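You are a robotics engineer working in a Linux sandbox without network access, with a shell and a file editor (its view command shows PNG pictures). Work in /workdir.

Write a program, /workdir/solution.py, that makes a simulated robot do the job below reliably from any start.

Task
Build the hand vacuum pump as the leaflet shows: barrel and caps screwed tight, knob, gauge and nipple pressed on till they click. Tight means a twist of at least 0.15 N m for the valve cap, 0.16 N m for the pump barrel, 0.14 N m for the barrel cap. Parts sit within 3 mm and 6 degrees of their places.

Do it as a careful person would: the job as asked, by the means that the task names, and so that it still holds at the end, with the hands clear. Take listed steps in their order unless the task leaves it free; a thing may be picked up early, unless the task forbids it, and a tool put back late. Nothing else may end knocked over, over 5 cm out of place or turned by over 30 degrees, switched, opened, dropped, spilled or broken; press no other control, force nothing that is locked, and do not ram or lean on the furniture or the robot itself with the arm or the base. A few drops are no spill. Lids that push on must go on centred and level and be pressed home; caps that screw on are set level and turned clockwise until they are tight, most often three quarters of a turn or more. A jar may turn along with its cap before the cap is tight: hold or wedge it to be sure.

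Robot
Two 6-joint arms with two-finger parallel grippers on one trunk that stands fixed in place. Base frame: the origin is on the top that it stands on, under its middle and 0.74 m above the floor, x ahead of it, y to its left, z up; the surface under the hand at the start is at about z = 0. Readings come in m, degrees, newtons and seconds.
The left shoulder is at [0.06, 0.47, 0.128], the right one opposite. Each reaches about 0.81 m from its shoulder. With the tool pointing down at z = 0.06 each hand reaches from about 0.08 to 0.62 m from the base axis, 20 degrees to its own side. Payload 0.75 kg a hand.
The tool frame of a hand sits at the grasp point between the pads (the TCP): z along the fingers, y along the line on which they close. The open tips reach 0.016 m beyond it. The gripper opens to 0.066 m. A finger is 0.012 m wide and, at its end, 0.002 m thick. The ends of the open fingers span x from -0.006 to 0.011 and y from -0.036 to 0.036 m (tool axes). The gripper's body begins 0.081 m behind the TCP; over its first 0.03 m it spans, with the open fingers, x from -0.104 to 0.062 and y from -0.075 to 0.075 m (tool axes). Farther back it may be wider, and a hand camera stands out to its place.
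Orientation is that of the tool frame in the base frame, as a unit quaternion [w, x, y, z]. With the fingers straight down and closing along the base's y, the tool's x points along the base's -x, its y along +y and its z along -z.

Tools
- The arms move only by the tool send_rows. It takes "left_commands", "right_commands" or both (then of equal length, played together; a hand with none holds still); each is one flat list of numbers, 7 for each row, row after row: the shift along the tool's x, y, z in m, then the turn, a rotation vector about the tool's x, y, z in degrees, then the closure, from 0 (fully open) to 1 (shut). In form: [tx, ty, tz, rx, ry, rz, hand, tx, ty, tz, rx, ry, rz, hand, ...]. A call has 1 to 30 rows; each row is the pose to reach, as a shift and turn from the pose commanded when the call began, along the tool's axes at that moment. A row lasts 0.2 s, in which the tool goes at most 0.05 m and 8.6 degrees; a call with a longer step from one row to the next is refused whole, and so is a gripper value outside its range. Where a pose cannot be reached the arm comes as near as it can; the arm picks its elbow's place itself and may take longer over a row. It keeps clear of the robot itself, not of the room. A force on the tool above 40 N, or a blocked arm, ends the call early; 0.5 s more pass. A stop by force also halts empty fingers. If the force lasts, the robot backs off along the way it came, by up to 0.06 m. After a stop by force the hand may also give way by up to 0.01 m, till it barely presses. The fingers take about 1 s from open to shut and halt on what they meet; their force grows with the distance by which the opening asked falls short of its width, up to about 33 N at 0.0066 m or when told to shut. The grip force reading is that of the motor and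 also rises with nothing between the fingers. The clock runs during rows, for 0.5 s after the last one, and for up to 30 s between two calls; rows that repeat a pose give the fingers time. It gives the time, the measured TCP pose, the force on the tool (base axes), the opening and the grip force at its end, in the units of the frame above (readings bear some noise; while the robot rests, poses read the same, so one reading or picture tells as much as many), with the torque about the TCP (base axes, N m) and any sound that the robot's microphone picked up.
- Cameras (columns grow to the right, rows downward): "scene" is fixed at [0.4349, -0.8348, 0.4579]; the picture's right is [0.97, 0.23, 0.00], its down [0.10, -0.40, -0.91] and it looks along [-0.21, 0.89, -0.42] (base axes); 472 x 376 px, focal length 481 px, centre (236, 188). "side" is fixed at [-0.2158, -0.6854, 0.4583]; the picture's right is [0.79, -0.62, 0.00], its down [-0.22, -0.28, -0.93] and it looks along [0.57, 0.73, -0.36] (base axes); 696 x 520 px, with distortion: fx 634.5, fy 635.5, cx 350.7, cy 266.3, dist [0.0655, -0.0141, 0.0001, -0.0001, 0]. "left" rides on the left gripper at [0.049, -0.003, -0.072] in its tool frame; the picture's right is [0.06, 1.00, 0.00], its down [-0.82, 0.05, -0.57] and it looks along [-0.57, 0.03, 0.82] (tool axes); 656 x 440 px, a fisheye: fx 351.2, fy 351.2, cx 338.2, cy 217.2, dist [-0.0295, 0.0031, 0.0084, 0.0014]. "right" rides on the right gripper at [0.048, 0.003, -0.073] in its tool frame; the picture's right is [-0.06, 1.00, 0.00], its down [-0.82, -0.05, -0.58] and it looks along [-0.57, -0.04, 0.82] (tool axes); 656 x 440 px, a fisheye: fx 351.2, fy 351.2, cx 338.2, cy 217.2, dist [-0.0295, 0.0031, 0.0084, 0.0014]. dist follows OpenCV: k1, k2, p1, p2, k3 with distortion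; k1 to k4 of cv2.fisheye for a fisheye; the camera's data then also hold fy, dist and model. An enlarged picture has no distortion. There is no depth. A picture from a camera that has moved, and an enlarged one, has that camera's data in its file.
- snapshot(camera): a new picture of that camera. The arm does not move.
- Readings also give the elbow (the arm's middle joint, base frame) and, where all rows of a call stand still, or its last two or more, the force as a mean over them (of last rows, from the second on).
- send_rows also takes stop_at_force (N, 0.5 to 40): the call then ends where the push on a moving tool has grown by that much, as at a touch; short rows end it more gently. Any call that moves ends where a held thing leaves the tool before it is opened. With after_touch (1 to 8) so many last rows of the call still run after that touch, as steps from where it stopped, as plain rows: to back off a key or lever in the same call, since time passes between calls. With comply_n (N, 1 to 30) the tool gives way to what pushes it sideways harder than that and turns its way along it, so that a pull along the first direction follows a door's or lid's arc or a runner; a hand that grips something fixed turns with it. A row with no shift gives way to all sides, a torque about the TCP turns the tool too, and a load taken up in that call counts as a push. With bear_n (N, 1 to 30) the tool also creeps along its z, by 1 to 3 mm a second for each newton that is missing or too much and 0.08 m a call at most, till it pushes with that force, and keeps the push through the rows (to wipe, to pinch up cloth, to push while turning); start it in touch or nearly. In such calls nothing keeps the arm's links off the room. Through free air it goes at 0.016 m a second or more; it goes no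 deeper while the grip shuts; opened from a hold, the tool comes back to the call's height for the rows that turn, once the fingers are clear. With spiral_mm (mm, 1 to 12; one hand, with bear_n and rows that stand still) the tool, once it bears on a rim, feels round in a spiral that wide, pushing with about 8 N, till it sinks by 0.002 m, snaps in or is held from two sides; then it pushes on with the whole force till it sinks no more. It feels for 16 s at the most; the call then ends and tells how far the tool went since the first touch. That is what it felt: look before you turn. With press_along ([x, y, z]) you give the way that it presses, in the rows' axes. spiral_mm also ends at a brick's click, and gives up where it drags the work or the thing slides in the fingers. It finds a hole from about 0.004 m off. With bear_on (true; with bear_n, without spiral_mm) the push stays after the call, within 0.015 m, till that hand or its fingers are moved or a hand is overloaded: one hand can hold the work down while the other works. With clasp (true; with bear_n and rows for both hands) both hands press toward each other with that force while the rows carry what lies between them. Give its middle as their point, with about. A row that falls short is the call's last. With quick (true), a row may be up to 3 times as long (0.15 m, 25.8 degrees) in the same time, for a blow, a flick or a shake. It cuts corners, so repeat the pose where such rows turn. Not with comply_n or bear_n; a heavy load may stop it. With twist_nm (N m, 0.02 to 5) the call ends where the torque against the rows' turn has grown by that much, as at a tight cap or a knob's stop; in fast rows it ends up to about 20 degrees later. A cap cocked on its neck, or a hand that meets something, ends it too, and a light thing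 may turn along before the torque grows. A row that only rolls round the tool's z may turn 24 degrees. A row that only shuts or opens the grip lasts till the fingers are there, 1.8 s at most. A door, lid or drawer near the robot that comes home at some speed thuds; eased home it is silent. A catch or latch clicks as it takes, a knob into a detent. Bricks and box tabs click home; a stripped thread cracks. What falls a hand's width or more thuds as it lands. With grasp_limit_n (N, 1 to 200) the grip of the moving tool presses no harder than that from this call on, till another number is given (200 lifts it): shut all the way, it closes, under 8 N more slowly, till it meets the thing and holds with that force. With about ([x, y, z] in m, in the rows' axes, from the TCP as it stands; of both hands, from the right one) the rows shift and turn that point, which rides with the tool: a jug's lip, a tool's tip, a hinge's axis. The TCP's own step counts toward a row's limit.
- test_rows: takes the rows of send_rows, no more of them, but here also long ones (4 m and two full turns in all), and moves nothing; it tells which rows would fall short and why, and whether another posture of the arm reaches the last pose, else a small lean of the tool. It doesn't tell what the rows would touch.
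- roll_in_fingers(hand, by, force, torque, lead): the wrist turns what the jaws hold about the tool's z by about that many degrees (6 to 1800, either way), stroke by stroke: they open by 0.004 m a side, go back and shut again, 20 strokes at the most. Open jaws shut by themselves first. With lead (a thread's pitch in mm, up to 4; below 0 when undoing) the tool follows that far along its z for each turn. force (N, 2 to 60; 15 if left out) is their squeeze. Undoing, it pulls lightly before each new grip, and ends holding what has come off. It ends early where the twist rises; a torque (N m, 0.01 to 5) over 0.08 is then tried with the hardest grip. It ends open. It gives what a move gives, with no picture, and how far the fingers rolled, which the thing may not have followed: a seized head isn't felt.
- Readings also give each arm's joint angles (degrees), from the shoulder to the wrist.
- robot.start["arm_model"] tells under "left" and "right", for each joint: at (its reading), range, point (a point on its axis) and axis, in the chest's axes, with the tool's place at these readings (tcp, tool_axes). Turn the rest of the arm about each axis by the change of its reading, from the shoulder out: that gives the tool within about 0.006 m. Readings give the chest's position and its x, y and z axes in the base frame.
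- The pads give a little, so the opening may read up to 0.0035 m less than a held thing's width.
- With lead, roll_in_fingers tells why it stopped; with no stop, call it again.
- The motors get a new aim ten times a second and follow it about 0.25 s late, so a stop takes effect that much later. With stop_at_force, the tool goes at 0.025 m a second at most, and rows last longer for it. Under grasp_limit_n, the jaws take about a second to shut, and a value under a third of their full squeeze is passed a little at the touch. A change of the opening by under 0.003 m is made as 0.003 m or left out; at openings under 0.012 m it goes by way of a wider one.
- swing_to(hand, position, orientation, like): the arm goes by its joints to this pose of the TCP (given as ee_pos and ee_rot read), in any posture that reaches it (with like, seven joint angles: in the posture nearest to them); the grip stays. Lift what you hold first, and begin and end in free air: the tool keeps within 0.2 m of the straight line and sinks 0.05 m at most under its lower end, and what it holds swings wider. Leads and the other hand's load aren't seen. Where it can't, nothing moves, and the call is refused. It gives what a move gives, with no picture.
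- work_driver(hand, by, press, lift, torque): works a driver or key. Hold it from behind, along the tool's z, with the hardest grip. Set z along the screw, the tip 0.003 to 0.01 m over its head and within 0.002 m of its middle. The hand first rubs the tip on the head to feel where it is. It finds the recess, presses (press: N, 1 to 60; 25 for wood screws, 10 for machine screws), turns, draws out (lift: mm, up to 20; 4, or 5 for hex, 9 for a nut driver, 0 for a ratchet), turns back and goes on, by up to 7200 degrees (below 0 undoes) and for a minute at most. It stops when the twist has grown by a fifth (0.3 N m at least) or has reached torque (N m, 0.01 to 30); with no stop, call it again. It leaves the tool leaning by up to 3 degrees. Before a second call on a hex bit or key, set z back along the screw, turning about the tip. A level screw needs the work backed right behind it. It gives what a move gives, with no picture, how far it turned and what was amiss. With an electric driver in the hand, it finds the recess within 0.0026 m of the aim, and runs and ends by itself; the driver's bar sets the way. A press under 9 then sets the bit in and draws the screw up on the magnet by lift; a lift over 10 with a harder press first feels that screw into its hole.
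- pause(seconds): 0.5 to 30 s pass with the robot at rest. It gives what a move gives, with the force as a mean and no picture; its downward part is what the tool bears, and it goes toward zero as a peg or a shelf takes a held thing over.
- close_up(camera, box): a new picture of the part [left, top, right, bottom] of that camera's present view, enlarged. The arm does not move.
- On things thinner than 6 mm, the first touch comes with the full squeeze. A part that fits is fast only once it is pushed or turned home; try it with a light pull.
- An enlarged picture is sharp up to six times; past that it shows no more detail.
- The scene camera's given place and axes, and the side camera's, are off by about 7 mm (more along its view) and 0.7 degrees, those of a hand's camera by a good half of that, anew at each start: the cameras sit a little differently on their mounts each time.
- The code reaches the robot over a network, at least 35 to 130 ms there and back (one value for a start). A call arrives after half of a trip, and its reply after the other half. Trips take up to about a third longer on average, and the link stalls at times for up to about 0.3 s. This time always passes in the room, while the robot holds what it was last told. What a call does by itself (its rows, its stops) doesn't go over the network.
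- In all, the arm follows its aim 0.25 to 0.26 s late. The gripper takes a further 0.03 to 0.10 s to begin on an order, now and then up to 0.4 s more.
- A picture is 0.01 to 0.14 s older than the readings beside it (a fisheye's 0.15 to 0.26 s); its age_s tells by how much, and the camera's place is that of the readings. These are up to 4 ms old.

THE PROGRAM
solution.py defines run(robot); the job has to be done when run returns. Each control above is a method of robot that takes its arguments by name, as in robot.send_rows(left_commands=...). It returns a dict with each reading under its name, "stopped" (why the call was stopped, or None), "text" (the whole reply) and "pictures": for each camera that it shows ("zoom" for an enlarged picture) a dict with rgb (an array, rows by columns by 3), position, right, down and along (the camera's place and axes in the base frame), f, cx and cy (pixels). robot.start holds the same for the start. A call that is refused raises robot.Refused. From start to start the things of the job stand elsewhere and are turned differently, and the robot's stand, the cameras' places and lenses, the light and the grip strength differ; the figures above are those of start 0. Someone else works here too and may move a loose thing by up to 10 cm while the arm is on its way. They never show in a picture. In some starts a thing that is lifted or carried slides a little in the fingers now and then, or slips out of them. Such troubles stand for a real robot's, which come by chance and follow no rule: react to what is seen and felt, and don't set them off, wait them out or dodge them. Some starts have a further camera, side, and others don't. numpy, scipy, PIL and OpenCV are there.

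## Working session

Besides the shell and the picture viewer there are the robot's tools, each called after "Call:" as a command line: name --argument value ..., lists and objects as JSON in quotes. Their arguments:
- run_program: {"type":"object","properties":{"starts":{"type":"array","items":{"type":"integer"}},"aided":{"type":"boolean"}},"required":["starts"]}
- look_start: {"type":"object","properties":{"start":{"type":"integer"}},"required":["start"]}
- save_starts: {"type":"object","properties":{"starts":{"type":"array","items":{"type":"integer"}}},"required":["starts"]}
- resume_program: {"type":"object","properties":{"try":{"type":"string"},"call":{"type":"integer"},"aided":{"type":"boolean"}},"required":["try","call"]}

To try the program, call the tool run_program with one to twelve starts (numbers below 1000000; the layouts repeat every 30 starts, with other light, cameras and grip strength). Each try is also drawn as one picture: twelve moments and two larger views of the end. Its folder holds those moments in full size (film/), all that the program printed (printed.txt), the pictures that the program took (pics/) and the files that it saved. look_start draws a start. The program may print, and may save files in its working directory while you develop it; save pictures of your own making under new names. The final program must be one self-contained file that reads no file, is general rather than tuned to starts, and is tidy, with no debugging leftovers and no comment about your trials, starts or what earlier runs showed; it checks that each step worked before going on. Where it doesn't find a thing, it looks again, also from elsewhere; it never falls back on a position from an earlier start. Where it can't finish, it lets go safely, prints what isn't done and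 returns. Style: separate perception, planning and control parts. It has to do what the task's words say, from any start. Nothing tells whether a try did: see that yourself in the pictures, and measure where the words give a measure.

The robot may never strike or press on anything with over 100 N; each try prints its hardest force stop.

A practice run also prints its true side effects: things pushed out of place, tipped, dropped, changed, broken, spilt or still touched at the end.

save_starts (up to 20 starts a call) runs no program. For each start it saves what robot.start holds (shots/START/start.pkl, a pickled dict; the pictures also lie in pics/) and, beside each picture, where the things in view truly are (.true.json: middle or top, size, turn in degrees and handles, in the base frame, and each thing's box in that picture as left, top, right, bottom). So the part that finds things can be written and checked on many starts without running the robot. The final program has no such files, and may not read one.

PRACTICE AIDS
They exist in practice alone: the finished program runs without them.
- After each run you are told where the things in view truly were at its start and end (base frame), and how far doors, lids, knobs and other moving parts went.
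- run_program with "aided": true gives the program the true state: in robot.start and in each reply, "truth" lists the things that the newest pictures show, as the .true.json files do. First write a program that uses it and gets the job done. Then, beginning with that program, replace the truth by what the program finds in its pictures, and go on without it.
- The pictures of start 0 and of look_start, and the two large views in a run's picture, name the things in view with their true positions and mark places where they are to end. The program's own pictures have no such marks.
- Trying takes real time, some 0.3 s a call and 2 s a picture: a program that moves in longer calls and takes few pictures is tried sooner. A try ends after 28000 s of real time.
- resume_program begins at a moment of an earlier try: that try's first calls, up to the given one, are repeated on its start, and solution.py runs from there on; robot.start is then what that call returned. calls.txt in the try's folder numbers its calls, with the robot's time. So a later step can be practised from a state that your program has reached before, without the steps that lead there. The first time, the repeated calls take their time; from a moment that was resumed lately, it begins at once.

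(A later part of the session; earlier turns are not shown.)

```bash
cd /workdir; ls; wc -l src/*; ls runs | tail -30; cat src/a_geometry.py src/b_shapes.py
```

```text
dev
pics
runs
shots
solution.py
src
start0
   124 src/a_geometry.py
   349 src/b_shapes.py
   121 src/c_robot.py
   436 src/d_perception.py
   312 src/e_planning.py
   213 src/f_control.py
   465 src/g_job.py
  2020 total
029_start60
029_start62
029_start66
029_start69
029_start70
029_start72
029_start77
029_start78
029_start84
029_start86
029_start88
029_start89
030_start101
030_start91
030_start93
030_start95
030_start97
030_start99
031_start102
031_start104
031_start107
031_start111
032_start104
032_start107
032_start111
032_start113
032_start115
032_start118
032_start121
032_start125
"""Builds the hand vacuum pump of the leaflet with two arms and their hand cameras.

Perception fits the outlines of the known parts to the pictures and calibrates both arms on the
pump's foot.  Planning chooses arms, grasps and collision-free routes.  Control moves the soft,
rubbing joints precisely.  The job at the end of the file ties these together, step by step.
Lengths are in metres and angles in radians unless a name or comment says otherwise.
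"""
import collections
import functools
import itertools
from dataclasses import dataclass, replace

import cv2
import numpy as np
from numpy.linalg import inv, norm
from scipy.spatial.transform import Rotation

MM = 0.001
DEG = np.pi / 180
UP = np.array([0.0, 0.0, 1.0])
SIDES = ("left", "right")


class Trouble(Exception):
    """Something could not be done in the way it was tried."""


class Surprise(Trouble):
    """Something has moved or slipped."""


# ======================================================================================
# Geometry
# ======================================================================================

def rotation(vector):
    return Rotation.from_rotvec(vector).as_matrix()


def rotation_vector(matrix):
    return Rotation.from_matrix(matrix).as_rotvec()


def pose(position=(0, 0, 0), axes=np.eye(3)):
    result = np.eye(4)
    result[:3, :3], result[:3, 3] = axes, position
    return result


def motion(six):
    """The pose of a shift and a rotation vector."""
    return pose(six[:3], rotation(six[3:]))


def motion_vector(transform):
    return np.r_[transform[:3, 3], rotation_vector(transform[:3, :3])]


def raised(transform, height):
    return pose(UP * height) @ transform


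def distance(first, second):
    return norm((first - second)[:3, 3])


def between(first, last, share):
    return first @ motion(motion_vector(inv(first) @ last) * share)


def apply(transform, points):
    return np.asarray(points) @ transform[:3, :3].T + transform[:3, 3]


def adjoint(transform):
    """Carries small motions from the transform's own frame into its parent frame."""
    axes, position = transform[:3, :3], transform[:3, 3]
    return np.block([[axes, np.cross(position, axes.T).T], [np.zeros((3, 3)), axes]])


def orthonormal(matrix):
    left, _, right = np.linalg.svd(matrix)
    return left @ right


def unit(vectors):
    return vectors / np.maximum(norm(vectors, axis=-1, keepdims=True), 1e-12)


def heading(angle):
    return np.stack([np.cos(angle), np.sin(angle), np.zeros_like(angle)], -1)


def wrapped(angle):
    return (angle + np.pi) % (2 * np.pi) - np.pi


def tilt_of(transform):
    return np.arccos(np.clip(transform[2, 2], -1, 1))


def azimuth_of(transform):
    """The way to whose left the y axis points."""
    return np.arctan2(-transform[0, 1], transform[1, 1])


def leaning(azimuth, tilt):
    """Axes whose z leans by the tilt toward the azimuth, and whose y is level."""
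    return Rotation.from_euler("ZY", np.stack(np.broadcast_arrays(azimuth, tilt), -1)).as_matrix()


def ramp(values, zero, one):
    return np.clip((values - zero) / (one - zero), 0, 1)


def clearance(points, pillars):
    """For each set of points, its least distance from upright cylinders, given as x, y, radius and top."""
    least = np.full(len(points), np.inf)
    for x, y, radius, top in pillars:
        beside = np.maximum(0, np.hypot(points[..., 0] - x, points[..., 1] - y) - radius)
        least = np.minimum(least, np.hypot(beside, np.maximum(0, points[..., 2] - top)).min(1))
    return least


# ======================================================================================
# The pump: shapes of its parts and the leaflet's steps
# ======================================================================================

@dataclass
class Marks:
    """Points on a shape: outline points, with the ways along and out, or spots of colour."""
    points: np.ndarray
    along: np.ndarray
    outward: np.ndarray
    colour: np.ndarray

    @classmethod
    def of(cls, points, along, outward, colour):
        points, along, outward = np.broadcast_arrays(points, along, outward)
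        return cls(points, along, outward, np.broadcast_to(colour, len(points)))

    @classmethod
    def join(cls, many):
        return cls(*map(np.concatenate, zip(*(vars(marks).values() for marks in many))))

    def __len__(self):
        return len(self.points)

    def __getitem__(self, chosen):
        return Marks(*(array[chosen] for array in vars(self).values()))

    def moved(self, transform):
        turn = transform[:3, :3].T
        return Marks(apply(transform, self.points), self.along @ turn, self.outward @ turn, self.colour)

    def thinned(self, count):
        return self[np.linspace(0, len(self) - 1, min(count, len(self))).astype(int)]


def spokes(radius, spacing=1.2 * MM):
    count = max(16, int(2 * np.pi * radius / spacing))
    return heading(np.linspace(0, 2 * np.pi, count, endpoint=False))


def circle(centre, radius, colour):
    out = spokes(radius)
    return Marks.of(centre + out * radius, np.cross(UP, out), out, colour)


def line(start, end, outward, colour, spacing=1.2 * MM):
    count = max(1, int(norm(end - start) / spacing))
    shares = (np.arange(count)[:, None] + 0.5) / count
    return Marks.of(start + shares * (end - start), unit(end - start), outward, colour)


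class Lathe:
    """A round body.  Its profile runs in mm from the bottom's middle, out and up, to the top's
    middle, as (radius, height); a colour named among the corners holds from there on."""

    def __init__(self, *profile):
        corners, self.colours, colour = [(0, 0)], [], None
        for entry in profile:
            if isinstance(entry, str):
                colour = entry
            else:
                corners.append(entry)
                self.colours.append(colour)
        self.radii, self.heights = np.array(corners, float).T * MM
        self.normals = unit(np.stack([np.diff(self.heights), -np.diff(self.radii)], 1))
        self.radius, self.height = self.radii.max(), self.heights.max()

    def resting(self, point, azimuth=0.0, tilt=0.0):
        """Its pose when it leans toward the azimuth, with its middle over the point and its lowest rim as high."""
        axes, lowest = leaning(azimuth, tilt), (self.heights * np.cos(tilt) - self.radii * abs(np.sin(tilt))).min()
        return pose(point - axes[:, 2] * [1, 1, 0] * self.height / 2 - UP * lowest, axes)

    def hides(self, points, eye):
        """Which of the points lie behind this body, as seen from the eye."""
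        skin = 0.2 * MM
        walls = np.diff(self.heights) > 1e-6
        low, high = self.heights[:-1][walls], self.heights[1:][walls]
        slope = np.diff(self.radii)[walls] / (high - low)
        ray = eye - points
        rise = np.where(abs(ray[:, 2:]) < 1e-9, 1e-9, ray[:, 2:])
        enter, leave = np.sort([(low + skin - points[:, 2:]) / rise,
                                (high - skin - points[:, 2:]) / rise], axis=0).clip(0, 1)
        radius, growth = self.radii[:-1][walls] - skin + slope * (points[:, 2:] - low), slope * rise
        a = (ray[:, :2] ** 2).sum(1, keepdims=True) - growth ** 2
        b = (points[:, :2] * ray[:, :2]).sum(1, keepdims=True) - radius * growth
        c = (points[:, :2] ** 2).sum(1, keepdims=True) - radius ** 2
        deepest = np.clip(-b / np.where(abs(a) < 1e-12, 1e-12, a), enter, leave)
        inside = np.min([a * t * t + 2 * b * t + c for t in (enter, leave, deepest)], axis=0) < 0
        return (inside & (leave > enter)).any(1)

    def faces(self, band, out, points, eye):
        """How squarely a band of the profile faces the eye at these points."""
        return (unit(eye - points) * (out * self.normals[band, 0] + UP * self.normals[band, 1])).sum(1)

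    def outline(self, eye):
        """The silhouette and the borders between colours that the eye sees."""
        found = []
        for band in range(1, len(self.normals)):
            radius, height = self.radii[band], self.heights[band]
            before, after = self.normals[band - 1], self.normals[band]
            ring = circle(UP * height, radius, self.colours[band])
            out = ring.outward
            sees_before, sees_after = (self.faces(k, out, ring.points, eye) > 0 for k in (band - 1, band))
            if before[0] * after[1] > before[1] * after[0]:
                mean = before + after
                found.append(Marks(ring.points, ring.along, out * mean[0] + UP * mean[1],
                                   np.where(sees_after, self.colours[band], self.colours[band - 1])
                                   )[sees_before != sees_after])
            if self.colours[band] != self.colours[band - 1]:
                found.append(Marks.of(ring.points, ring.along, UP * before[0] - out * before[1],
                                      self.colours[band - 1])[sees_before & sees_after])
            if after[0] > 1e-3:
                grazing = (radius - after[1] * (eye[2] - height) / after[0]) / max(norm(eye[:2]), 1e-9)
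                for side in (1, -1) if abs(grazing) < 1 else ():
                    out = heading(np.arctan2(eye[1], eye[0]) + side * np.arccos(grazing))
                    found.append(line(out * radius + UP * height,
                                      out * self.radii[band + 1] + UP * self.heights[band + 1],
                                      out * after[0] + UP * after[1], self.colours[band]))
        marks = Marks.join(found)
        return marks[~self.hides(marks.points, eye)]

    def spots(self, eye):
        """Spots spread over the surface that the eye sees well."""
        found = []
        for band, colour in enumerate(self.colours):
            ends = np.stack([self.radii, self.heights], 1)[band:band + 2]
            count = round(norm(ends[1] - ends[0]) / (2.5 * MM))
            for share in (np.arange(count) + 0.5) / max(count, 1) if colour != "hollow" else ():
                radius, height = ends[0] + share * (ends[1] - ends[0])
                out = spokes(radius, 2.5 * MM)
                points = out * radius + UP * height
                found.append(Marks.of(points, out, out, colour)[self.faces(band, out, points, eye) > 0.45])
        marks = Marks.join(found)
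        return marks[~self.hides(marks.points, eye)]


@dataclass(frozen=True, eq=False)
class Part:
    name: str
    shape: Lathe
    grip_width: float
    grip_height: float          # of the fingertips over the part's bottom
    lying: float = 90 * DEG     # its tilt when it has fallen over

    @property
    def waists(self):
        """How far from its bottom it may be gripped when it has fallen over, the best place first."""
        best = min(self.grip_height + 11 * MM, 0.65 * self.shape.height)
        return (best, best + 15 * MM, best - 25 * MM) if self.grip_height > 45 * MM else (best,)

    @property
    def opening(self):
        """How wide the fingers open to pass over it."""
        return min(2 * self.shape.radius, self.grip_width + 6 * MM) + 16 * MM

    @property
    def top(self):
        """The part as shut fingers on its top take it."""
        return replace(self, grip_width=0.0, grip_height=self.shape.height)

    @property
    def ends(self):
        """The part as the fingers take it by its ends when it has fallen over."""
        length, radius = self.shape.height, self.shape.radius
        span = length * np.sin(self.lying) / 2 + radius * abs(np.cos(self.lying))
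        shape = Lathe("steel", *np.array([(span, 0), (span, 2 * radius), (0, 2 * radius)]) / MM)
        return Part(self.name, shape, length, max(3.5 * MM, radius - 9 * MM))


def valve(name, colour):
    return Part(name, Lathe(colour, (6, 0), (7.53, 2.1), (7.53, 12), "black", (7.53, 14.3), colour,
                            (7.53, 24.2), (6, 26.3), (0, 26.3)), 15 * MM, 17.5 * MM)


INLET_VALVE = valve("inlet valve", "red")
OUTLET_VALVE = valve("outlet valve", "blue")
VALVE_CAP = Part("valve cap", Lathe(
    "hollow", (12.5, 0), "brass", (15.98, 0), (15.98, 23.5), (15.64, 23.6), (15.64, 26.75), (13, 28.6), (7, 29.1),
    (0, 29.4)), 32 * MM, 13 * MM)
FILTER = Part("air filter", Lathe(
    "cream", (9.7, 0), (11.8, 1.65), (11.8, 22.1), (9, 26.2), (0, 26.2)), 23.6 * MM, 13 * MM)
SPRING = Part("piston spring", Lathe(
    "hollow", (13, 0), "coil", (13.7, 0), (14.9, 1.1), (14.9, 39.6), (14.6, 41), (12.8, 41), "hollow",
    (0, 41)), 31 * MM, 14 * MM)
BARREL = Part("pump barrel", Lathe(
    "hollow", (17.5, 0), "black", (23.45, 0), (23.45, 16.4), (21.2, 16.4), "steel", (21.2, 89.1),
    (19, 90.3), (16.86, 90.3), "hollow", (0, 90.3)), 42.4 * MM, 50 * MM, 92 * DEG)
PISTON = Part("piston", Lathe(
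    "black", (16.1, 0), (16.62, 2.3), (16.62, 5.9), "orange", (16.62, 9.3), "black", (16.62, 14.1),
    (6, 14.1), "steel", (6, 59.8), (4.5, 59.8), (4.5, 71.7), (3.3, 73.4), (0, 73.4)), 12 * MM, 39 * MM, 102 * DEG)
BARREL_CAP = Part("barrel cap", Lathe(
    "hollow", (22, 0), "black", (26, 0), (26.26, 18.95), (25.45, 19.8), (8.25, 19.8), "hollow",
    (0, 19.8)), 52.4 * MM, 6 * MM)
KNOB = Part("pump knob", Lathe(
    "hollow", (4.8, 0), "red", (11.5, 0), (12.05, 0.55), (12.05, 13.7), (20.08, 17.9), (20.08, 28.15),
    (13, 34.2), (0, 34.2)), 40 * MM, 10 * MM, 66 * DEG)
NIPPLE = Part("hose nipple", Lathe(
    "hollow", (4.3, 0), "orange", (11.04, 0), (11.04, 17.8), (4.15, 21.7), (4.15, 31), (3.2, 34.8),
    (0, 34.8)), 22 * MM, 6.5 * MM)
GAUGE = Part("vacuum gauge", Lathe(
    "hollow", (4.3, 0), "brass", (10.35, 0), (11.06, 0.7), (11.06, 15.5), "steel", (18.7, 15.5), (19.97, 15.9),
    (19.97, 27.6), (18.3, 29.7), "white", (0, 29.7)), 40 * MM, 9 * MM, 61 * DEG)

TRAY_FLOOR, TRAY_RIM = 4 * MM, 11 * MM
PLATE = np.array([98.0, 58.8, 18.0]) * MM       # half length, half width and height
IN_PORT, OUT_PORT, MIDDLE, NIPPLE_SPIGOT, GAUGE_SPIGOT = np.array(
    [(-68.1, 23, 0), (68.1, 23, 0), (0, 19, 0), (-38.85, -36.92, 0), (38.85, -36.92, 0)]) * MM


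@dataclass(frozen=True, eq=False)
class Step:
    """Heights are those of the part's bottom over the table, on the axis of its site."""
    part: Part
    site: np.ndarray
    fastening: str              # "set", "push", "screw" or "click"
    clear: float                # over the highest thing at the site
    rim: float                  # where it catches if it is off centre
    rest: float                 # where it rests before it is fastened
    home: float

    @property
    def entered(self):
        """Lower than this, the part is past the rim."""
        return self.rim - min(6 * MM, (self.rim - self.rest) / 2)


def step(part, site, fastening, *heights):
    return Step(part, site, fastening, *np.array(heights) * MM)


STEPS = (
    step(INLET_VALVE, IN_PORT, "set", 31.5, 31.5, 18, 18),
    step(OUTLET_VALVE, OUT_PORT, "set", 31.5, 31.5, 18, 18),
    step(VALVE_CAP, IN_PORT, "screw", 43.6, 31.3, 24, 20),
    step(VALVE_CAP, OUT_PORT, "screw", 43.6, 31.3, 24, 20),
    step(FILTER, MIDDLE, "push", 33.7, 33.7, 24.5, 18),
    step(SPRING, MIDDLE, "set", 44.5, 44.5, 34, 34),
    step(BARREL, MIDDLE, "screw", 76, 33.6, 24, 18),
    step(PISTON, MIDDLE, "push", 108.2, 108.2, 76, 76),
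    step(BARREL_CAP, MIDDLE, "screw", 149.3, 107, 102.3, 96),
    step(KNOB, MIDDLE, "click", 149.3, 149.3, 138.5, 136),
    step(NIPPLE, NIPPLE_SPIGOT, "click", 37.5, 37.5, 25, 24),
    step(GAUGE, GAUGE_SPIGOT, "click", 37.5, 37.5, 25, 24),
)


@dataclass(eq=False)
class Body:
    """A round body somewhere."""
    shape: Lathe
    pose: np.ndarray

    def outline(self, eye):
        return self.shape.outline(apply(inv(self.pose), eye)).moved(self.pose)

    def spots(self, eye):
        return self.shape.spots(apply(inv(self.pose), eye)).moved(self.pose)

    def hides(self, points, eye):
        back = inv(self.pose)
        return self.shape.hides(apply(back, points), apply(back, eye))

    def hull(self):
        """Points on the rims of the cylinder around it."""
        rim = spokes(self.shape.radius, 10 * MM) * self.shape.radius
        return apply(self.pose, np.vstack([rim, rim + UP * self.shape.height]))

    @property
    def middle(self):
        return apply(self.pose, UP * self.shape.height / 2)

    @property
    def axis(self):
        return self.pose[:3, 2]

    @property
    def azimuth(self):
        """The way toward which it leans."""
        return np.arctan2(self.axis[1], self.axis[0])

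    @property
    def upright(self):
        return tilt_of(self.pose) < 6 * DEG

    @property
    def lowest(self):
        return self.pose[2, 3] - self.shape.resting(np.zeros(3), tilt=tilt_of(self.pose))[2, 3]

    def turned_to(self, axis):
        """The same body at the same place, with this axis; one that is nearly plumb is taken as plumb."""
        tilt = np.arccos(np.clip(axis[2], -1, 1))
        plumb = np.sin(tilt) < np.sin(16 * DEG)
        axes = leaning(0, np.pi * (axis[2] < 0)) if plumb else leaning(np.arctan2(axis[1], axis[0]), tilt)
        return replace(self, pose=pose(self.middle - axes[:, 2] * self.shape.height / 2, axes))

    @property
    def pillar(self):
        """The upright cylinder around it, as x, y, radius and top."""
        hull = self.hull()
        return *self.middle[:2], norm((hull - self.middle)[:, :2], axis=1).max(), hull[:, 2].max()


def boss(site, radius, height, bore):
    return Body(Lathe("brass", (radius, 0), (radius, height - 0.9), (radius - 0.9, height), (bore, height),
                      "hollow", (0, height)), pose(site + UP * PLATE[2]))


class Foot:
    """The green plate with its brass bosses, and the parts that stand firmly on it."""
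    RING, NUT, NUT_HEIGHT, FILLET = 21 * MM, 7.7 * MM, 6.25 * MM, 5 * MM
    RINGS = ((IN_PORT, "red"), (OUT_PORT, "blue"))
    SPREAD = np.array(list(itertools.product((-1, -0.5, 0, 0.5, 1), (-1, 0, 1), [1]))) * PLATE

    def __init__(self):
        spigot = Lathe("brass", (4, 0), (4, 10.25), (2.8, 11.45), (0, 11.45))
        self.bodies = [boss(IN_PORT, 11.46, 13.5, 8.9), boss(OUT_PORT, 11.46, 13.5, 8.9),
                       boss(MIDDLE, 16.42, 15.65, 13.24),
                       *(Body(spigot, pose(site + UP * (PLATE[2] + self.NUT_HEIGHT)))
                         for site in (NIPPLE_SPIGOT, GAUGE_SPIGOT))]
        self.loose_bodies = []

    def plate_outline(self, eye):
        """The rounded top edges that the eye looks over; the sides that face it fade into their shadows."""
        for out in heading(np.arange(4) * np.pi / 2):
            along = np.cross(UP, out)
            reach, length = abs(out) @ PLATE, abs(along) @ PLATE - 6 * MM
            axis = out * (reach - self.FILLET) + UP * (PLATE[2] - self.FILLET)
            sight = np.array([(eye - axis) @ out, (eye - axis) @ UP])
            angle = np.arctan2(sight[1], sight[0]) - np.arccos(min(1, self.FILLET / norm(sight)))
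            normal = out * np.cos(angle) + UP * np.sin(angle)
            middle = axis + normal * self.FILLET
            if angle > 0:
                yield line(middle - along * length, middle + along * length, normal, "green", 2 * MM)

    def nut_outline(self, site, eye):
        for out in heading(np.arange(6) * np.pi / 3):
            middle, half = site + out * self.NUT + UP * PLATE[2], np.cross(UP, out) * self.NUT * 0.46
            if (eye - middle) @ out < 0:
                middle = middle + UP * self.NUT_HEIGHT
            yield line(middle - half, middle + half, out, "brass")

    def hides(self, points, eye):
        return np.any([body.hides(points, eye) for body in self.bodies + self.loose_bodies], axis=0)

    def outline(self, eye):
        marks = Marks.join([*self.plate_outline(eye), *self.nut_outline(NIPPLE_SPIGOT, eye),
                            *self.nut_outline(GAUGE_SPIGOT, eye), *(body.outline(eye) for body in self.bodies),
                            *(circle(site + UP * PLATE[2], self.RING, colour) for site, colour in self.RINGS)])
        return marks[~self.hides(marks.points, eye)]
```

```bash
cd /workdir; cat src/c_robot.py
```

```text
# ======================================================================================
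# The robot: its arms' kinematics and its hands' shape
# ======================================================================================

FULL_OPENING = 66 * MM
POINTING_DOWN = np.diag([-1.0, 1.0, -1.0])
PAD = 8 * MM        # from the TCP to the middle of the fingers' ends, and from there to their tips


def hand_axes(azimuth, pitch):
    """Fingers that close level and point down, leaning by the pitch toward the azimuth."""
    return leaning(azimuth, -pitch) @ POINTING_DOWN


def pitch_of(tool):
    return np.arctan2(-tool[2, 0], -tool[2, 2])


def fingertip_drop(pitch):
    """How far the fingers' lowest corner lies under the middle of their ends."""
    return PAD * np.cos(pitch) + 7 * MM * abs(np.sin(pitch))


def backed(tools, way):
    return tools @ pose(-UP * way)


class Chain:
    """An arm's joints: waist, shoulder, elbow, forearm roll, wrist and roll.  All zero is stretched ahead."""
    AXES = np.eye(3)[[2, 1, 1, 0, 1, 0]]
    STRETCHED = np.array([[0.0, 0, 1], [0, 1, 0], [-1, 0, 0]])
    LOWEST = np.array([-170, -150, 24, -110, 22, -168]) * DEG
    HIGHEST = np.array([170, -12, 150, 110, 120, 168]) * DEG

    def __init__(self, start, side):
        model = start["arm_model"][side]
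        joints = np.array([model["point"][1], model["point"][3], model["point"][5], model["tcp"]])
        self.shoulder = joints[0] + start["chest position"]
        self.outward = np.sign(self.shoulder[1])
        self.upper_arm, self.forearm, self.hand = norm(np.diff(joints, axis=0), axis=1)

    def forward(self, joints):
        """The tool's pose, and how it shifts and turns with each joint."""
        axes, point, hinges, points = np.eye(3), self.shoulder, [], []
        for angle, axis, link in zip(joints, self.AXES, (0, self.upper_arm, 0, self.forearm, 0, self.hand)):
            hinges.append(axes @ axis)
            points.append(point)
            axes = axes @ rotation(axis * angle)
            point = point + axes[:, 0] * link
        return pose(point, axes @ self.STRETCHED), np.hstack([np.cross(hinges, point - np.array(points)), hinges]).T

    def joints(self, tools):
        """The joint angles for tool poses; out of reach, the elbow's angle is zero."""
        wrist = tools[..., :3, 3] - self.hand * tools[..., :3, 2] - self.shoulder
        waist, span = np.arctan2(wrist[..., 1], wrist[..., 0]), norm(wrist, axis=-1)
        elbow = np.arccos(np.clip((span ** 2 - self.upper_arm ** 2 - self.forearm ** 2)
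                                  / (2 * self.upper_arm * self.forearm), -1, 1))
        shoulder = -np.arcsin(wrist[..., 2] / span) - np.arctan2(
            self.forearm * np.sin(elbow), self.upper_arm + self.forearm * np.cos(elbow))
        rest = np.swapaxes(leaning(waist, shoulder + elbow), -1, -2) @ tools[..., :3, :3] @ self.STRETCHED.T
        return np.stack([waist, shoulder, elbow, np.arctan2(rest[..., 1, 0], -rest[..., 2, 0]),
                         np.arccos(np.clip(rest[..., 0, 0], -1, 1)),
                         np.arctan2(rest[..., 0, 1], rest[..., 0, 2])], -1)

    def leeway(self, tools):
        """How far the joint nearest to its limit is from it; below zero where a pose can't be taken."""
        joints = self.joints(tools)
        return np.minimum(joints - self.LOWEST, self.HIGHEST - joints).min(-1)

    def elbow_swing(self, tools):
        """How far the upper arm's outer corner stands out to the side, beyond the shoulder."""
        joints = self.joints(tools)
        return self.outward * self.upper_arm * np.cos(joints[..., 1] - 11.3 * DEG) * np.sin(joints[..., 0])

    def forearm_points(self, tools):
        """Points on the underside of the wrist and the forearm."""
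        waist, shoulder = self.joints(tools).T[:2, :, None]
        elbow = self.shoulder + self.upper_arm * (heading(waist[:, 0]) * np.cos(shoulder) - UP * np.sin(shoulder))
        wrist = tools[:, :3, 3] - self.hand * tools[:, :3, 2]
        return np.linspace(wrist, elbow, 10, axis=1) - 45 * MM * UP

    def bearing(self, points):
        offsets = np.asarray(points) - self.shoulder
        return np.arctan2(offsets[..., 1], offsets[..., 0])


def finger_section(depth):
    """A finger's least x, greatest x and thickness, at a depth behind its tip."""
    knuckle = 7 * MM * (depth > 72 * MM)
    return -6 * MM - 0.1 * depth, 11 * MM + 0.1 * depth + knuckle, 3 * MM + 0.45 * depth


def hand_hides(points, eye, opening):
    """Which points lie behind the fingers, as seen from the hand's camera (all in the tool frame)."""
    rays = points - eye
    reach = np.minimum(1, 0.13 / norm(rays, axis=-1))
    hidden = np.zeros(points.shape[:-1], bool)
    for share in np.linspace(0.1, 1, 40):
        x, y, z = np.moveaxis(eye + rays * (reach * share)[..., None], -1, 0)
        least, greatest, thickness = finger_section(16 * MM - z)
        beside = abs(y) - opening / 2
        hidden |= ((z < 18 * MM) & (x > least - 2 * MM) & (x < greatest + 2 * MM)
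                   & (beside > -0.5 * MM) & (beside < thickness + 2 * MM))
    return hidden


@functools.lru_cache(maxsize=32)
def hand_points(opening):
    """Points on the fingers, the rail, the wrist and the cameras' housings, in the tool frame."""
    points = []
    for depth in np.linspace(0, 97 * MM, 11):
        flare, thickness = min(0.25 * depth, 16 * MM), min(finger_section(depth)[2], 40 * MM)
        points += [(x, side * (opening / 2 + y), 16 * MM - depth) for side in (-1, 1)
                   for x in np.linspace(-6 * MM - flare, 11 * MM + flare, 3) for y in (0, thickness)]
    boxes = [((-32, 28), (-75, 75), (-111, -81)), ((-35, 35), (-35, 35), (-220, -111)),
             ((-116, -50), (-25, 25), (-160, -92)), ((35, 62), (-13, 13), (-105, -59))]
    for box in boxes:
        grid = [np.linspace(least, greatest, (greatest - least) // 22 + 2) for least, greatest in box]
        points += [np.array(point) * MM for point in itertools.product(*grid)
                   if any(value in ends for value, ends in zip(point, box))]
    return np.array(points)
```

```bash
cd /workdir; cat src/d_perception.py
```

```text
# ======================================================================================
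# Perception
# ======================================================================================

# Ranges of tint (green to purple), warmth (blue to orange) and brightness.
COLOURS = {
    "green": ((-1, -0.06), (-0.2, 0.13), (0, 255)),
    "red": ((0.15, 1), (0.1, 1), (0, 255)),
    "blue": ((-0.04, 1), (-1, -0.07), (0, 255)),
    "brass": ((-0.25, -0.03), (0.27, 1), (0, 255)),
    "orange": ((0.03, 0.15), (0.33, 1), (0, 255)),
    "cream": ((-0.07, -0.01), (0, 0.18), (90, 255)),
    "steel": ((-0.03, 0.03), (-0.04, 0.15), (70, 255)),
    "coil": ((-0.03, 0.03), (-0.04, 0.15), (40, 210)),
    "white": ((-0.03, 0.02), (-0.05, 0.1), (120, 255)),
    "black": ((-0.04, 0.04), (-0.05, 0.15), (0, 105)),
}
VIVID = {"green", "red", "blue", "brass"}


def likeness(colour, rgb):
    """How much picture values look like a named colour, from 0 to 1."""
    red, green, blue = np.moveaxis(rgb, -1, 0)
    total = red + green + blue
    traits = (red - 2 * green + blue) / (total + 24), (red - blue) / (total + 24), total / 3
    result = 1
    for trait, (least, most), fade in zip(traits, COLOURS[colour], (0.05, 0.07, 40)):
        result = result * ramp(np.minimum(trait - least, most - trait), -fade, 0)
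    return result


def sample(image, pixels):
    values = cv2.remap(image, pixels.reshape(-1, pixels.shape[-2], 2).astype(np.float32), None, cv2.INTER_LINEAR)
    return values.reshape(pixels.shape[:-1] + image.shape[2:])


class View:
    """A picture of a hand's camera.  The calibration gives it the poses of its tool and its camera."""

    def __init__(self, picture, side, joints, read_tool, opening):
        self.rgb = picture["rgb"].astype(np.float32)
        self.side, self.joints, self.opening = side, joints, opening
        axes = orthonormal(np.array([picture["right"], picture["down"], picture["along"]]).T)
        self.mount = inv(read_tool) @ pose(picture["position"], axes)
        self.focus = np.array([picture["f"], picture.get("fy", picture["f"])])
        self.centre = np.array([picture["cx"], picture["cy"]]) - 0.5
        self.size = np.array(self.rgb.shape[1::-1])
        self.fisheye = np.r_[1, picture["dist"]] if picture.get("model") == "fisheye" else None
        self.tool = self.camera = None

    @property
    def eye(self):
        return self.camera[:3, 3]

    def pixels(self, points):
        local = apply(inv(self.camera), points)
        if self.fisheye is None:
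            return local[..., :2] / np.maximum(local[..., 2:], 1e-4) * self.focus + self.centre
        aside = np.maximum(norm(local[..., :2], axis=-1, keepdims=True), 1e-9)
        angle = np.minimum(np.arctan2(aside, local[..., 2:]), 1.4)
        return local[..., :2] / aside * angle * np.polyval(self.fisheye[::-1], angle ** 2) * self.focus + self.centre

    def shows(self, points, blockers=()):
        """Which points are in the picture and behind neither the fingers nor one of the blockers."""
        pixels, back = self.pixels(points), inv(self.tool)
        shown = ((pixels > 3) & (pixels < self.size - 4)).all(-1)
        shown[shown] = ~hand_hides(apply(back, points[shown]), apply(back, self.eye), self.opening)
        for blocker in blockers:
            shown[shown] = ~blocker.hides(points[shown], self.eye)
        return shown

    def crossings(self, marks):
        """The pixels of outline points, and the outward ways across the outline in the picture."""
        pixels = self.pixels(marks.points)
        across = unit(self.pixels(marks.points + 1e-4 * marks.along) - pixels)[:, ::-1] * [1, -1]
        outward = self.pixels(marks.points + 1e-4 * marks.outward) - pixels
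        return pixels, across * np.where((outward * across).sum(1, keepdims=True) < 0, -1, 1)

    def grain(self, blur=0.7):
        """The edges' doubled directions in the picture, of length 1 where they are clear."""
        light = np.log(cv2.GaussianBlur(self.rgb, (0, 0), blur) + 20)
        dx, dy = cv2.Sobel(light, -1, 1, 0) / 8, cv2.Sobel(light, -1, 0, 1) / 8
        xx, xy, yy = (cv2.GaussianBlur(product.sum(2), (0, 0), blur) for product in (dx * dx, dx * dy, dy * dy))
        return np.stack([xx - yy, 2 * xy], -1) / (xx + yy + (0.021 / blur) ** 2)[..., None]

    def edges_across(self, pixels, across, colours, reach):
        """The offsets and strengths of the edges within reach of each point, on its way across."""
        grain = max(1.0, reach / 10)
        offsets = np.arange(-np.ceil(reach / grain) - 3, np.ceil(reach / grain) + 3.1, 0.5) * grain
        path = pixels[:, None] + offsets[:, None] * across[:, None]
        aside = (across[:, ::-1] * [grain, -grain])[:, None]
        rgb = sum(sample(self.rgb, path + k * aside) for k in (-1, 0, 1)) / 3
        light = (rgb / 255) ** 2.2
        change = norm(light[:, 7:-3] - light[:, 3:-7], axis=2)
        before, peak, after = change[:, :-2], change[:, 1:-1], change[:, 2:]
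        inside, outside = rgb[:, 2:-10], rgb[:, 10:-2]
        contrast = norm(rgb[:, 8:-4] - rgb[:, 4:-8], axis=2)
        strength = contrast / (contrast + 8 + 0.1 * (inside + outside).mean(2))
        for colour in () if self.fisheye is None else VIVID.intersection(colours):
            own = colours == colour
            strength[own] *= likeness(colour, inside[own]) * (1 - 0.9 * likeness(colour, outside[own]))
        is_edge = (peak >= before) & (peak > after)
        refined = grain / 4 * (before - after) / np.minimum(before - 2 * peak + after, -1e-9)
        return offsets[6:-6] + refined * is_edge, strength ** 2 * is_edge


@dataclass
class Fit:
    pose: np.ndarray
    information: np.ndarray     # about small motions in the fitted thing's own frame
    support: float              # the share of its visible outline that has an edge under it
    length: int                 # the number of outline points in view


def fit_outline(view, thing, guess, prior, reaches, blockers=(), start=None):
    """Moves a thing from a guessed pose, or from a better start, till its outline lies on the picture's edges.
    The prior is the guess's covariance; the edges are sought within ever shorter reaches (mm)."""
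    fitted, stiffness = guess if start is None else start, inv(prior)
    for reach in np.array(reaches) * MM:
        marks = thing.outline(apply(inv(fitted), view.eye))
        marks = marks[view.shows(apply(fitted, marks.points), blockers)].thinned(600)
        if len(marks) < 12:
            return Fit(guess, stiffness, 0.0, 0)
        placed = marks.moved(fitted)
        pixels, across = view.crossings(placed)
        slopes = np.stack([((view.pixels(placed.points + 1e-5 * axis) - pixels) * across).sum(1) / 1e-5
                           for axis in fitted[:3, :3].T], 1)
        slopes = np.hstack([slopes, np.cross(marks.points, slopes)])
        reach = max(2.5, reach * view.focus[0] / np.median(norm(placed.points - view.eye, axis=1)))
        offsets, strengths = view.edges_across(pixels, across, marks.colour, reach)
        so_far, change = motion_vector(inv(guess) @ fitted), np.zeros(6)
        for spread in np.geomspace(reach / 2, reach / 4, 5):
            weights = strengths * np.exp(-0.5 * ((offsets - (slopes @ change)[:, None]) / spread) ** 2)
            total = weights.sum(1)
            wanted, trust = (weights * offsets).sum(1) / (total + 1e-9), total / (total + 0.05)
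            weighted = slopes.T * trust / (2 * spread) ** 2
            information = weighted @ slopes + stiffness
            change = np.linalg.solve(information, weighted @ wanted - stiffness @ so_far)
        fitted = fitted @ motion(change)
    trace('fit', view=view, pixels=view.pixels(apply(fitted, marks.points)), trust=trust, colour=marks.colour)  #DEV
    return Fit(fitted, information, trust.mean(), len(marks))


def resemblance(view, body, blockers=()):
    """How well the picture's edges and colours match those of a body, from 0 to 1."""
    outline, spots = (marks[view.shows(marks.points, blockers)] for marks in (body.outline(view.eye), body.spots(view.eye)))
    if len(outline) < 12 or not len(spots):
        return 0.0
    pixels, across = view.crossings(outline)
    x, y = across.T
    blur = max(0.7, 0.22 * MM * view.focus[0] / norm(body.middle - view.eye))
    edges = (sample(view.grain(blur), pixels[None])[0] * np.stack([x * x - y * y, 2 * x * y], 1)).sum(1).mean()
    rgb = sample(view.rgb, view.pixels(spots.points)[None])[0]
    colours = sum(likeness(name, rgb[spots.colour == name]).sum() for name in set(spots.colour)) / len(spots)
    trace('resemblance', edges=edges, colours=colours)  #DEV
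    return edges * min(1, colours / 0.55)


def spread_of(shifts, turns):
    """A covariance from spreads in mm and in degrees."""
    return np.diag(np.r_[np.broadcast_to(shifts, 3) * MM, np.broadcast_to(turns, 3) * DEG] ** 2)


class Ground:
    """A view, carried onto a level plane under its camera."""
    TILE = 48 * MM
    SHIFTS = np.stack(np.meshgrid(*[np.arange(-TILE / 2, TILE / 2, 1.5 * MM)] * 2), -1).reshape(-1, 2)

    def __init__(self, view, height, cell):
        self.view, self.height, self.cell = view, height, cell
        reach = max(0.3, 1.5 * (view.eye[2] - height))
        self.origin = view.eye[:2] - reach
        steps = np.arange(0, 2 * reach, cell)
        x, y = np.meshgrid(self.origin[0] + steps, self.origin[1] + steps)
        self.points = np.stack([x, y, np.full_like(x, height)], -1)
        self.pixels = view.pixels(self.points)
        every = max(1, round(4 * MM / cell))
        shown = view.shows(self.points[::every, ::every]).astype(np.float32)
        self.shown = cv2.resize(shown, x.shape, interpolation=cv2.INTER_NEAREST)
        self.rgb, self.colours = sample(view.rgb, self.pixels), {}

    def colour(self, name):
        if name not in self.colours:
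            self.colours[name] = likeness(name, self.rgb) * self.shown
        return self.colours[name]

    def grain(self):
        """The view's grain and, as a third layer, what is shown."""
        return np.dstack([sample(self.view.grain(), self.pixels), np.ones_like(self.shown)]) * self.shown[..., None]

    def tiles(self):
        """The middles of the squares of the worktop that the camera sees steeply enough."""
        every, eye = round(self.TILE / self.cell), self.view.eye
        shown = cv2.blur(self.shown, (every, every))[::every, ::every] > 0.1
        return [middle for middle in self.points[::every, ::every][shown]
                if 0.02 < middle[0] < 0.62 and abs(middle[1]) < 0.6 and norm(middle[:2] - eye[:2]) < 1.15 * eye[2]]

    def cells(self, points):
        """The cells behind points, for each level shift of theirs."""
        eye = self.view.eye
        scale = ((eye[2] - self.height) / (eye[2] - points[:, 2]))[:, None, None]
        return ((points[:, None, :2] - eye[:2] + self.SHIFTS) * scale + eye[:2] - self.origin) / self.cell

    def best_near(self, shape, place):
        """The score and the body that the picture best shows, shifted level from a place."""
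        eye = apply(inv(place), self.view.eye)
        outline, spots = appearance(shape, round(np.arccos(eye[2] / norm(eye)) / (4 * DEG)), round(np.log(norm(eye)) / 0.1))
        facing = place @ pose(axes=rotation(UP * np.arctan2(eye[1], eye[0])))
        outline, spots = outline.moved(facing), spots.moved(facing)
        x, y = self.view.crossings(outline)[1].T
        grain = sample(self.grain, self.cells(outline.points))
        shown = grain[..., 2].mean(0)
        edges = ((x * x - y * y) @ grain[..., 0] + 2 * x * y @ grain[..., 1]) / len(outline)
        cells = self.cells(spots.points)
        colours = sum(sample(self.colour(name), cells[spots.colour == name]).sum(0)
                      for name in set(spots.colour)) / len(spots)
        scores = edges * np.minimum(1, colours / (shown + 1e-6) / 0.7) / np.maximum(shown, 0.85) * (shown > 0.6)
        return scores.max(), Body(shape, pose([*self.SHIFTS[scores.argmax()], 0]) @ place)

    def search(self, shape, places):
        """The bodies that the picture may show near these places, with their scores, the likeliest first."""
        found = [self.best_near(shape, place) for place in places]
        return sorted([entry for entry in found if entry[0] > 0.38], key=lambda entry: -entry[0])


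@functools.cache
def appearance(shape, slant, remoteness):
    """A few outline points and spots of a body, at a slant in steps of 4 degrees and a distance in steps of 10 %."""
    eye = np.exp(0.1 * remoteness) * np.array([np.sin(slant * 4 * DEG), 0, np.cos(slant * 4 * DEG)])
    return shape.outline(eye).thinned(56), shape.spots(eye).thinned(24)


def search_stray(ground, part, scene):
    """The likeliest few bodies for a part that may stand, lie or lean on the table or on anything else."""
    shape, tiles, chosen = part.shape, ground.tiles(), []
    tiles += [(x, y, PLATE[2]) for x, y, _ in tiles if clearance(np.array([[[x, y, 0]]]), scene.plate())[0] < 30 * MM]
    stances = [(0, 0), (0, np.pi), *((azimuth, part.lying) for azimuth in np.arange(0, 360, 15) * DEG)]
    places = [shape.resting(tile, *stance) for tile in tiles for stance in stances]
    places += [pose((x, y, top)) for x, y, _, top in (body.pillar for body in scene.bodies()) if top < 0.12]
    for _, body in ground.search(shape, places):
        if len(chosen) < 5 and not scene.is_taken(body) and not any(
                norm(body.middle - other.middle) < 15 * MM and abs(body.axis @ other.axis) > 0.85 for other in chosen):
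            chosen.append(body)
    for body in chosen:
        axes = [body.pose[:3, :3] @ leaning(*lean)[:, 2]
                for lean in itertools.product(np.arange(0, 360, 45) * DEG, np.array([10, 20, 32, 45]) * DEG)]
        leaners = [raised(other.pose, body.lowest - other.lowest) for other in map(body.turned_to, axes)]
        found = ground.search(shape, leaners) + [(ground.best_near(shape, body.pose)[0] + 0.05, body)]
        yield max(found, key=lambda entry: entry[0])[1]


def plausible_pose(body, view):
    """The pose of a body that was measured in a view: plumb if nearly so, and no farther off than the table."""
    body, sight = body.turned_to(body.axis), view.eye - body.middle
    return pose(sight * max(0, -body.lowest) / sight[2]) @ body.pose


def search_foot(view):
    """Rough poses of the foot, by its green plate and its two rings, the likelier one first."""
    ground = Ground(view, PLATE[2], 4 * MM)
    green, rings = ground.colour("green"), ground.colour("red") - ground.colour("blue")
    x, y = np.meshgrid(*[np.arange(-33, 34) * ground.cell] * 2)
    best = []
    for yaw in np.arange(0, 360, 5) * DEG:
        local = np.stack([x, y, 0 * x], -1) @ rotation(UP * yaw)
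        beyond = (abs(local) - PLATE)[..., :2].max(-1)
        on_in, on_out = (norm(local - site, axis=-1) < Foot.RING for site, _ in Foot.RINGS)
        plate, border = (beyond < 0) & ~on_in & ~on_out, (beyond > 0) & (beyond < 16 * MM)
        score = (cv2.filter2D(green, -1, 1.5 * plate - border, borderType=cv2.BORDER_CONSTANT)
                 - cv2.filter2D(ground.shown, -1, 0.5 * plate, borderType=cv2.BORDER_CONSTANT)
                 + cv2.filter2D(rings, -1, 3.0 * on_in - 3.0 * on_out, borderType=cv2.BORDER_CONSTANT))
        cell = np.unravel_index(score.argmax(), score.shape)
        best.append((score[cell] / plate.sum(), yaw, ground.points[cell] * [1, 1, 0]))
    score, yaw, position = max(best, key=lambda entry: entry[0])
    note('search_foot', view.side, round(float(score), 2), position, yaw / DEG)  #DEV
    return [pose(position, rotation(UP * angle)) for angle in (yaw, yaw + np.pi)] if score > 0.3 else []


class Calibration:
    """A Kalman filter over each arm's joint offsets, each camera's place on its hand, and the foot's pose."""
    JOINTS = {"left": slice(0, 6), "right": slice(12, 18)}
    MOUNT = {"left": slice(6, 12), "right": slice(18, 24)}
    FOOT = slice(24, 27)

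    def __init__(self, chains):
        self.chains = chains
        arm = np.r_[np.array([0.7, 0.7, 0.9, 2.2, 2.2, 2.2]) * DEG, [3.5 * MM] * 3, [0.35 * DEG] * 3]
        self.state, self.covariance = np.zeros(27), np.diag(np.r_[arm, arm, 1, 1, 1] ** 2)

    def offsets(self, side):
        return self.state[self.JOINTS[side]]

    @property
    def foot(self):
        x, y, yaw = self.state[self.FOOT]
        return pose((x, y, 0), rotation(UP * yaw))

    @property
    def knows_foot(self):
        return self.covariance[self.FOOT, self.FOOT][0, 0] < 0.1

    def place(self, view):
        view.tool = self.chains[view.side].forward(view.joints + self.offsets(view.side))[0]
        view.camera = view.tool @ motion(self.state[self.MOUNT[view.side]]) @ view.mount
        return view

    def loosen_foot(self, shift, turn):
        self.covariance[self.FOOT, self.FOOT] += np.diag([shift, shift, turn]) ** 2

    def sensitivity(self, view):
        """How the foot seems to move, in its own frame, with each error of the state."""
        tool, jacobian = self.chains[view.side].forward(view.joints + self.offsets(view.side))
        back, result = inv(self.foot), np.zeros((6, len(self.state)))
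        result[:, self.JOINTS[view.side]] = -adjoint(back @ pose(tool[:3, 3])) @ jacobian
        result[:, self.MOUNT[view.side]] = -adjoint(back @ tool)
        result[np.ix_([0, 1, 5], range(24, 27))] = back[:3, :3]
        return result

    def doubt(self, view):
        """The covariance of where the foot will appear in this view."""
        sensitivity = self.sensitivity(view)
        return sensitivity @ self.covariance @ sensitivity.T

    def update(self, view, fit):
        """Takes in a fit of the foot.  One that is far from what was expected tells that the foot has moved."""
        seen, noise = inv(view.camera) @ fit.pose, inv(fit.information) + spread_of(0.3, 0.17)
        miss = motion_vector(inv(self.foot) @ fit.pose)
        surprise = miss @ np.linalg.solve(self.doubt(view) + noise, miss)
        note('foot', view.side, 'support %.2f n %d' % (fit.support, fit.length), 'miss', miss[:3] / MM, miss[3:] / DEG, 'surprise %.0f' % surprise)  #DEV
        if surprise > 40:
            self.loosen_foot(2 * norm(miss[:2]), 2 * abs(miss[5]))
            self.state[self.FOOT] += [*(fit.pose - self.foot)[:2, 3], miss[5]]
        for joints in self.JOINTS.values():
            self.covariance[joints, joints] += np.eye(6) * (0.02 * DEG) ** 2
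        before = self.state.copy()
        for _ in range(4):
            sensitivity = self.sensitivity(view)
            miss = motion_vector(inv(self.foot) @ self.place(view).camera @ seen)
            gain = self.covariance @ sensitivity.T @ inv(self.doubt(view) + noise)
            self.state = before + gain @ (miss + sensitivity @ (self.state - before))
        self.covariance = self.covariance - gain @ sensitivity @ self.covariance
        self.place(view)


@dataclass(eq=False)
class Item(Body):
    """A loose part where it was last known to be, if anywhere; it is lost while it may be elsewhere."""
    part: Part
    lost: bool = False


@dataclass
class Surroundings:
    pillars: np.ndarray         # upright cylinders to keep clear of, as rows of x, y, radius and top
    front: float                # the x from which on the leaflet's stand may rise


class Scene:
    """What is known to be on the table."""
    FIXTURES = [(-0.02, 0, 0.06, 1), *((0.06, y, radius, top) for y in (-0.47, 0.47)
                                       for radius, top in ((0.11, 0.03), (0.07, 0.2)))]

    def __init__(self, calibration):
        self.calibration, self.foot = calibration, Foot()
        self.items = [Item(step.part.shape, None, step.part, lost=True) for step in STEPS]
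        self.stands = []        # level places where parts stood at first
        self.front = 0.47

    def site(self, step, height, azimuth=0.0):
        """The pose of a part at a step's site."""
        return pose(apply(self.calibration.foot, step.site + UP * height), rotation(UP * azimuth))

    def found(self, part=None):
        return [item for item in self.items if part in (None, item.part) and not item.lost]

    def lost(self, part=None):
        return [item for item in self.items if part in (None, item.part) and item.lost]

    def bodies(self, item=None, step=None):
        """All round things in known places, except an item and what stands at a step's site."""
        built = [Body(body.shape, self.calibration.foot @ body.pose) for body in self.foot.bodies + self.foot.loose_bodies
                 if self.calibration.knows_foot and (not step or norm(body.pose[:2, 3] - step.site[:2]) > MM)]
        return [other for other in self.found() if other is not item] + built

    def plate(self):
        return [(*apply(self.calibration.foot, [x, y, 0])[:2], 25 * MM, PLATE[2]) for x in np.arange(-2, 3) * 39 * MM
                for y in np.arange(-1, 2) * 38 * MM if self.calibration.knows_foot]

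    def surroundings(self, item=None, step=None):
        unsure = [other for other in self.lost() if other.pose is not None]
        pillars = [body.pillar for body in self.bodies(item, step) + unsure]
        return Surroundings(np.array(self.FIXTURES + self.plate() + pillars), self.front)

    def is_taken(self, body):
        """Whether something else is where this body's middle would be."""
        pillars = self.plate() + [other.pillar for other in self.bodies()]
        return clearance(body.middle[None, None], pillars)[0] < 4 * MM

    def air_under(self, body):
        """How far a body is over the trays' rims and over whatever stands under it."""
        x, y, radius, _ = body.pillar
        pillars = self.surroundings().pillars
        under = norm(pillars[:, :2] - (x, y), axis=1) < pillars[:, 2] + radius
        return body.lowest - pillars[under, 3].max(initial=TRAY_RIM)

    def drop(self, part, place):
        """Takes in a part that has left the fingers: it is lost, somewhere near what lies under it."""
        fall = max(0, self.air_under(Body(part.shape, place)))
        self.items.append(Item(part.shape, raised(place, -fall), part, lost=True))
        return self.items[-1]

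    def fitted(self, step):
        """The body that sits unfastened at a step's site, if any.  A part lost right there is taken to sit there."""
        for item in self.lost(step.part):
            if item.pose is not None and norm((item.pose - self.site(step, 0))[:2, 3]) < 25 * MM:
                self.items.remove(item)
                height = np.clip(item.lowest, step.rest, step.clear)
                self.foot.loose_bodies.append(Body(item.shape, pose(step.site + UP * height)))
                break
        return next((body for body in self.foot.loose_bodies if body.shape is step.part.shape), None)

    def unfit(self, step, place=None):
        """The part at a step's site is loose again: in a known place, or else lost."""
        body = self.fitted(step)
        self.foot.loose_bodies.remove(body)
        self.items.append(Item(body.shape, self.calibration.foot @ body.pose if place is None else place,
                               step.part, lost=place is None))

    def settle(self, step):
        """The part at a step's site is home."""
        body = self.fitted(step)
        body.pose[2, 3] = step.home
        if step.fastening != "set":
            self.foot.loose_bodies.remove(body)
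            self.foot.bodies.append(body)
```

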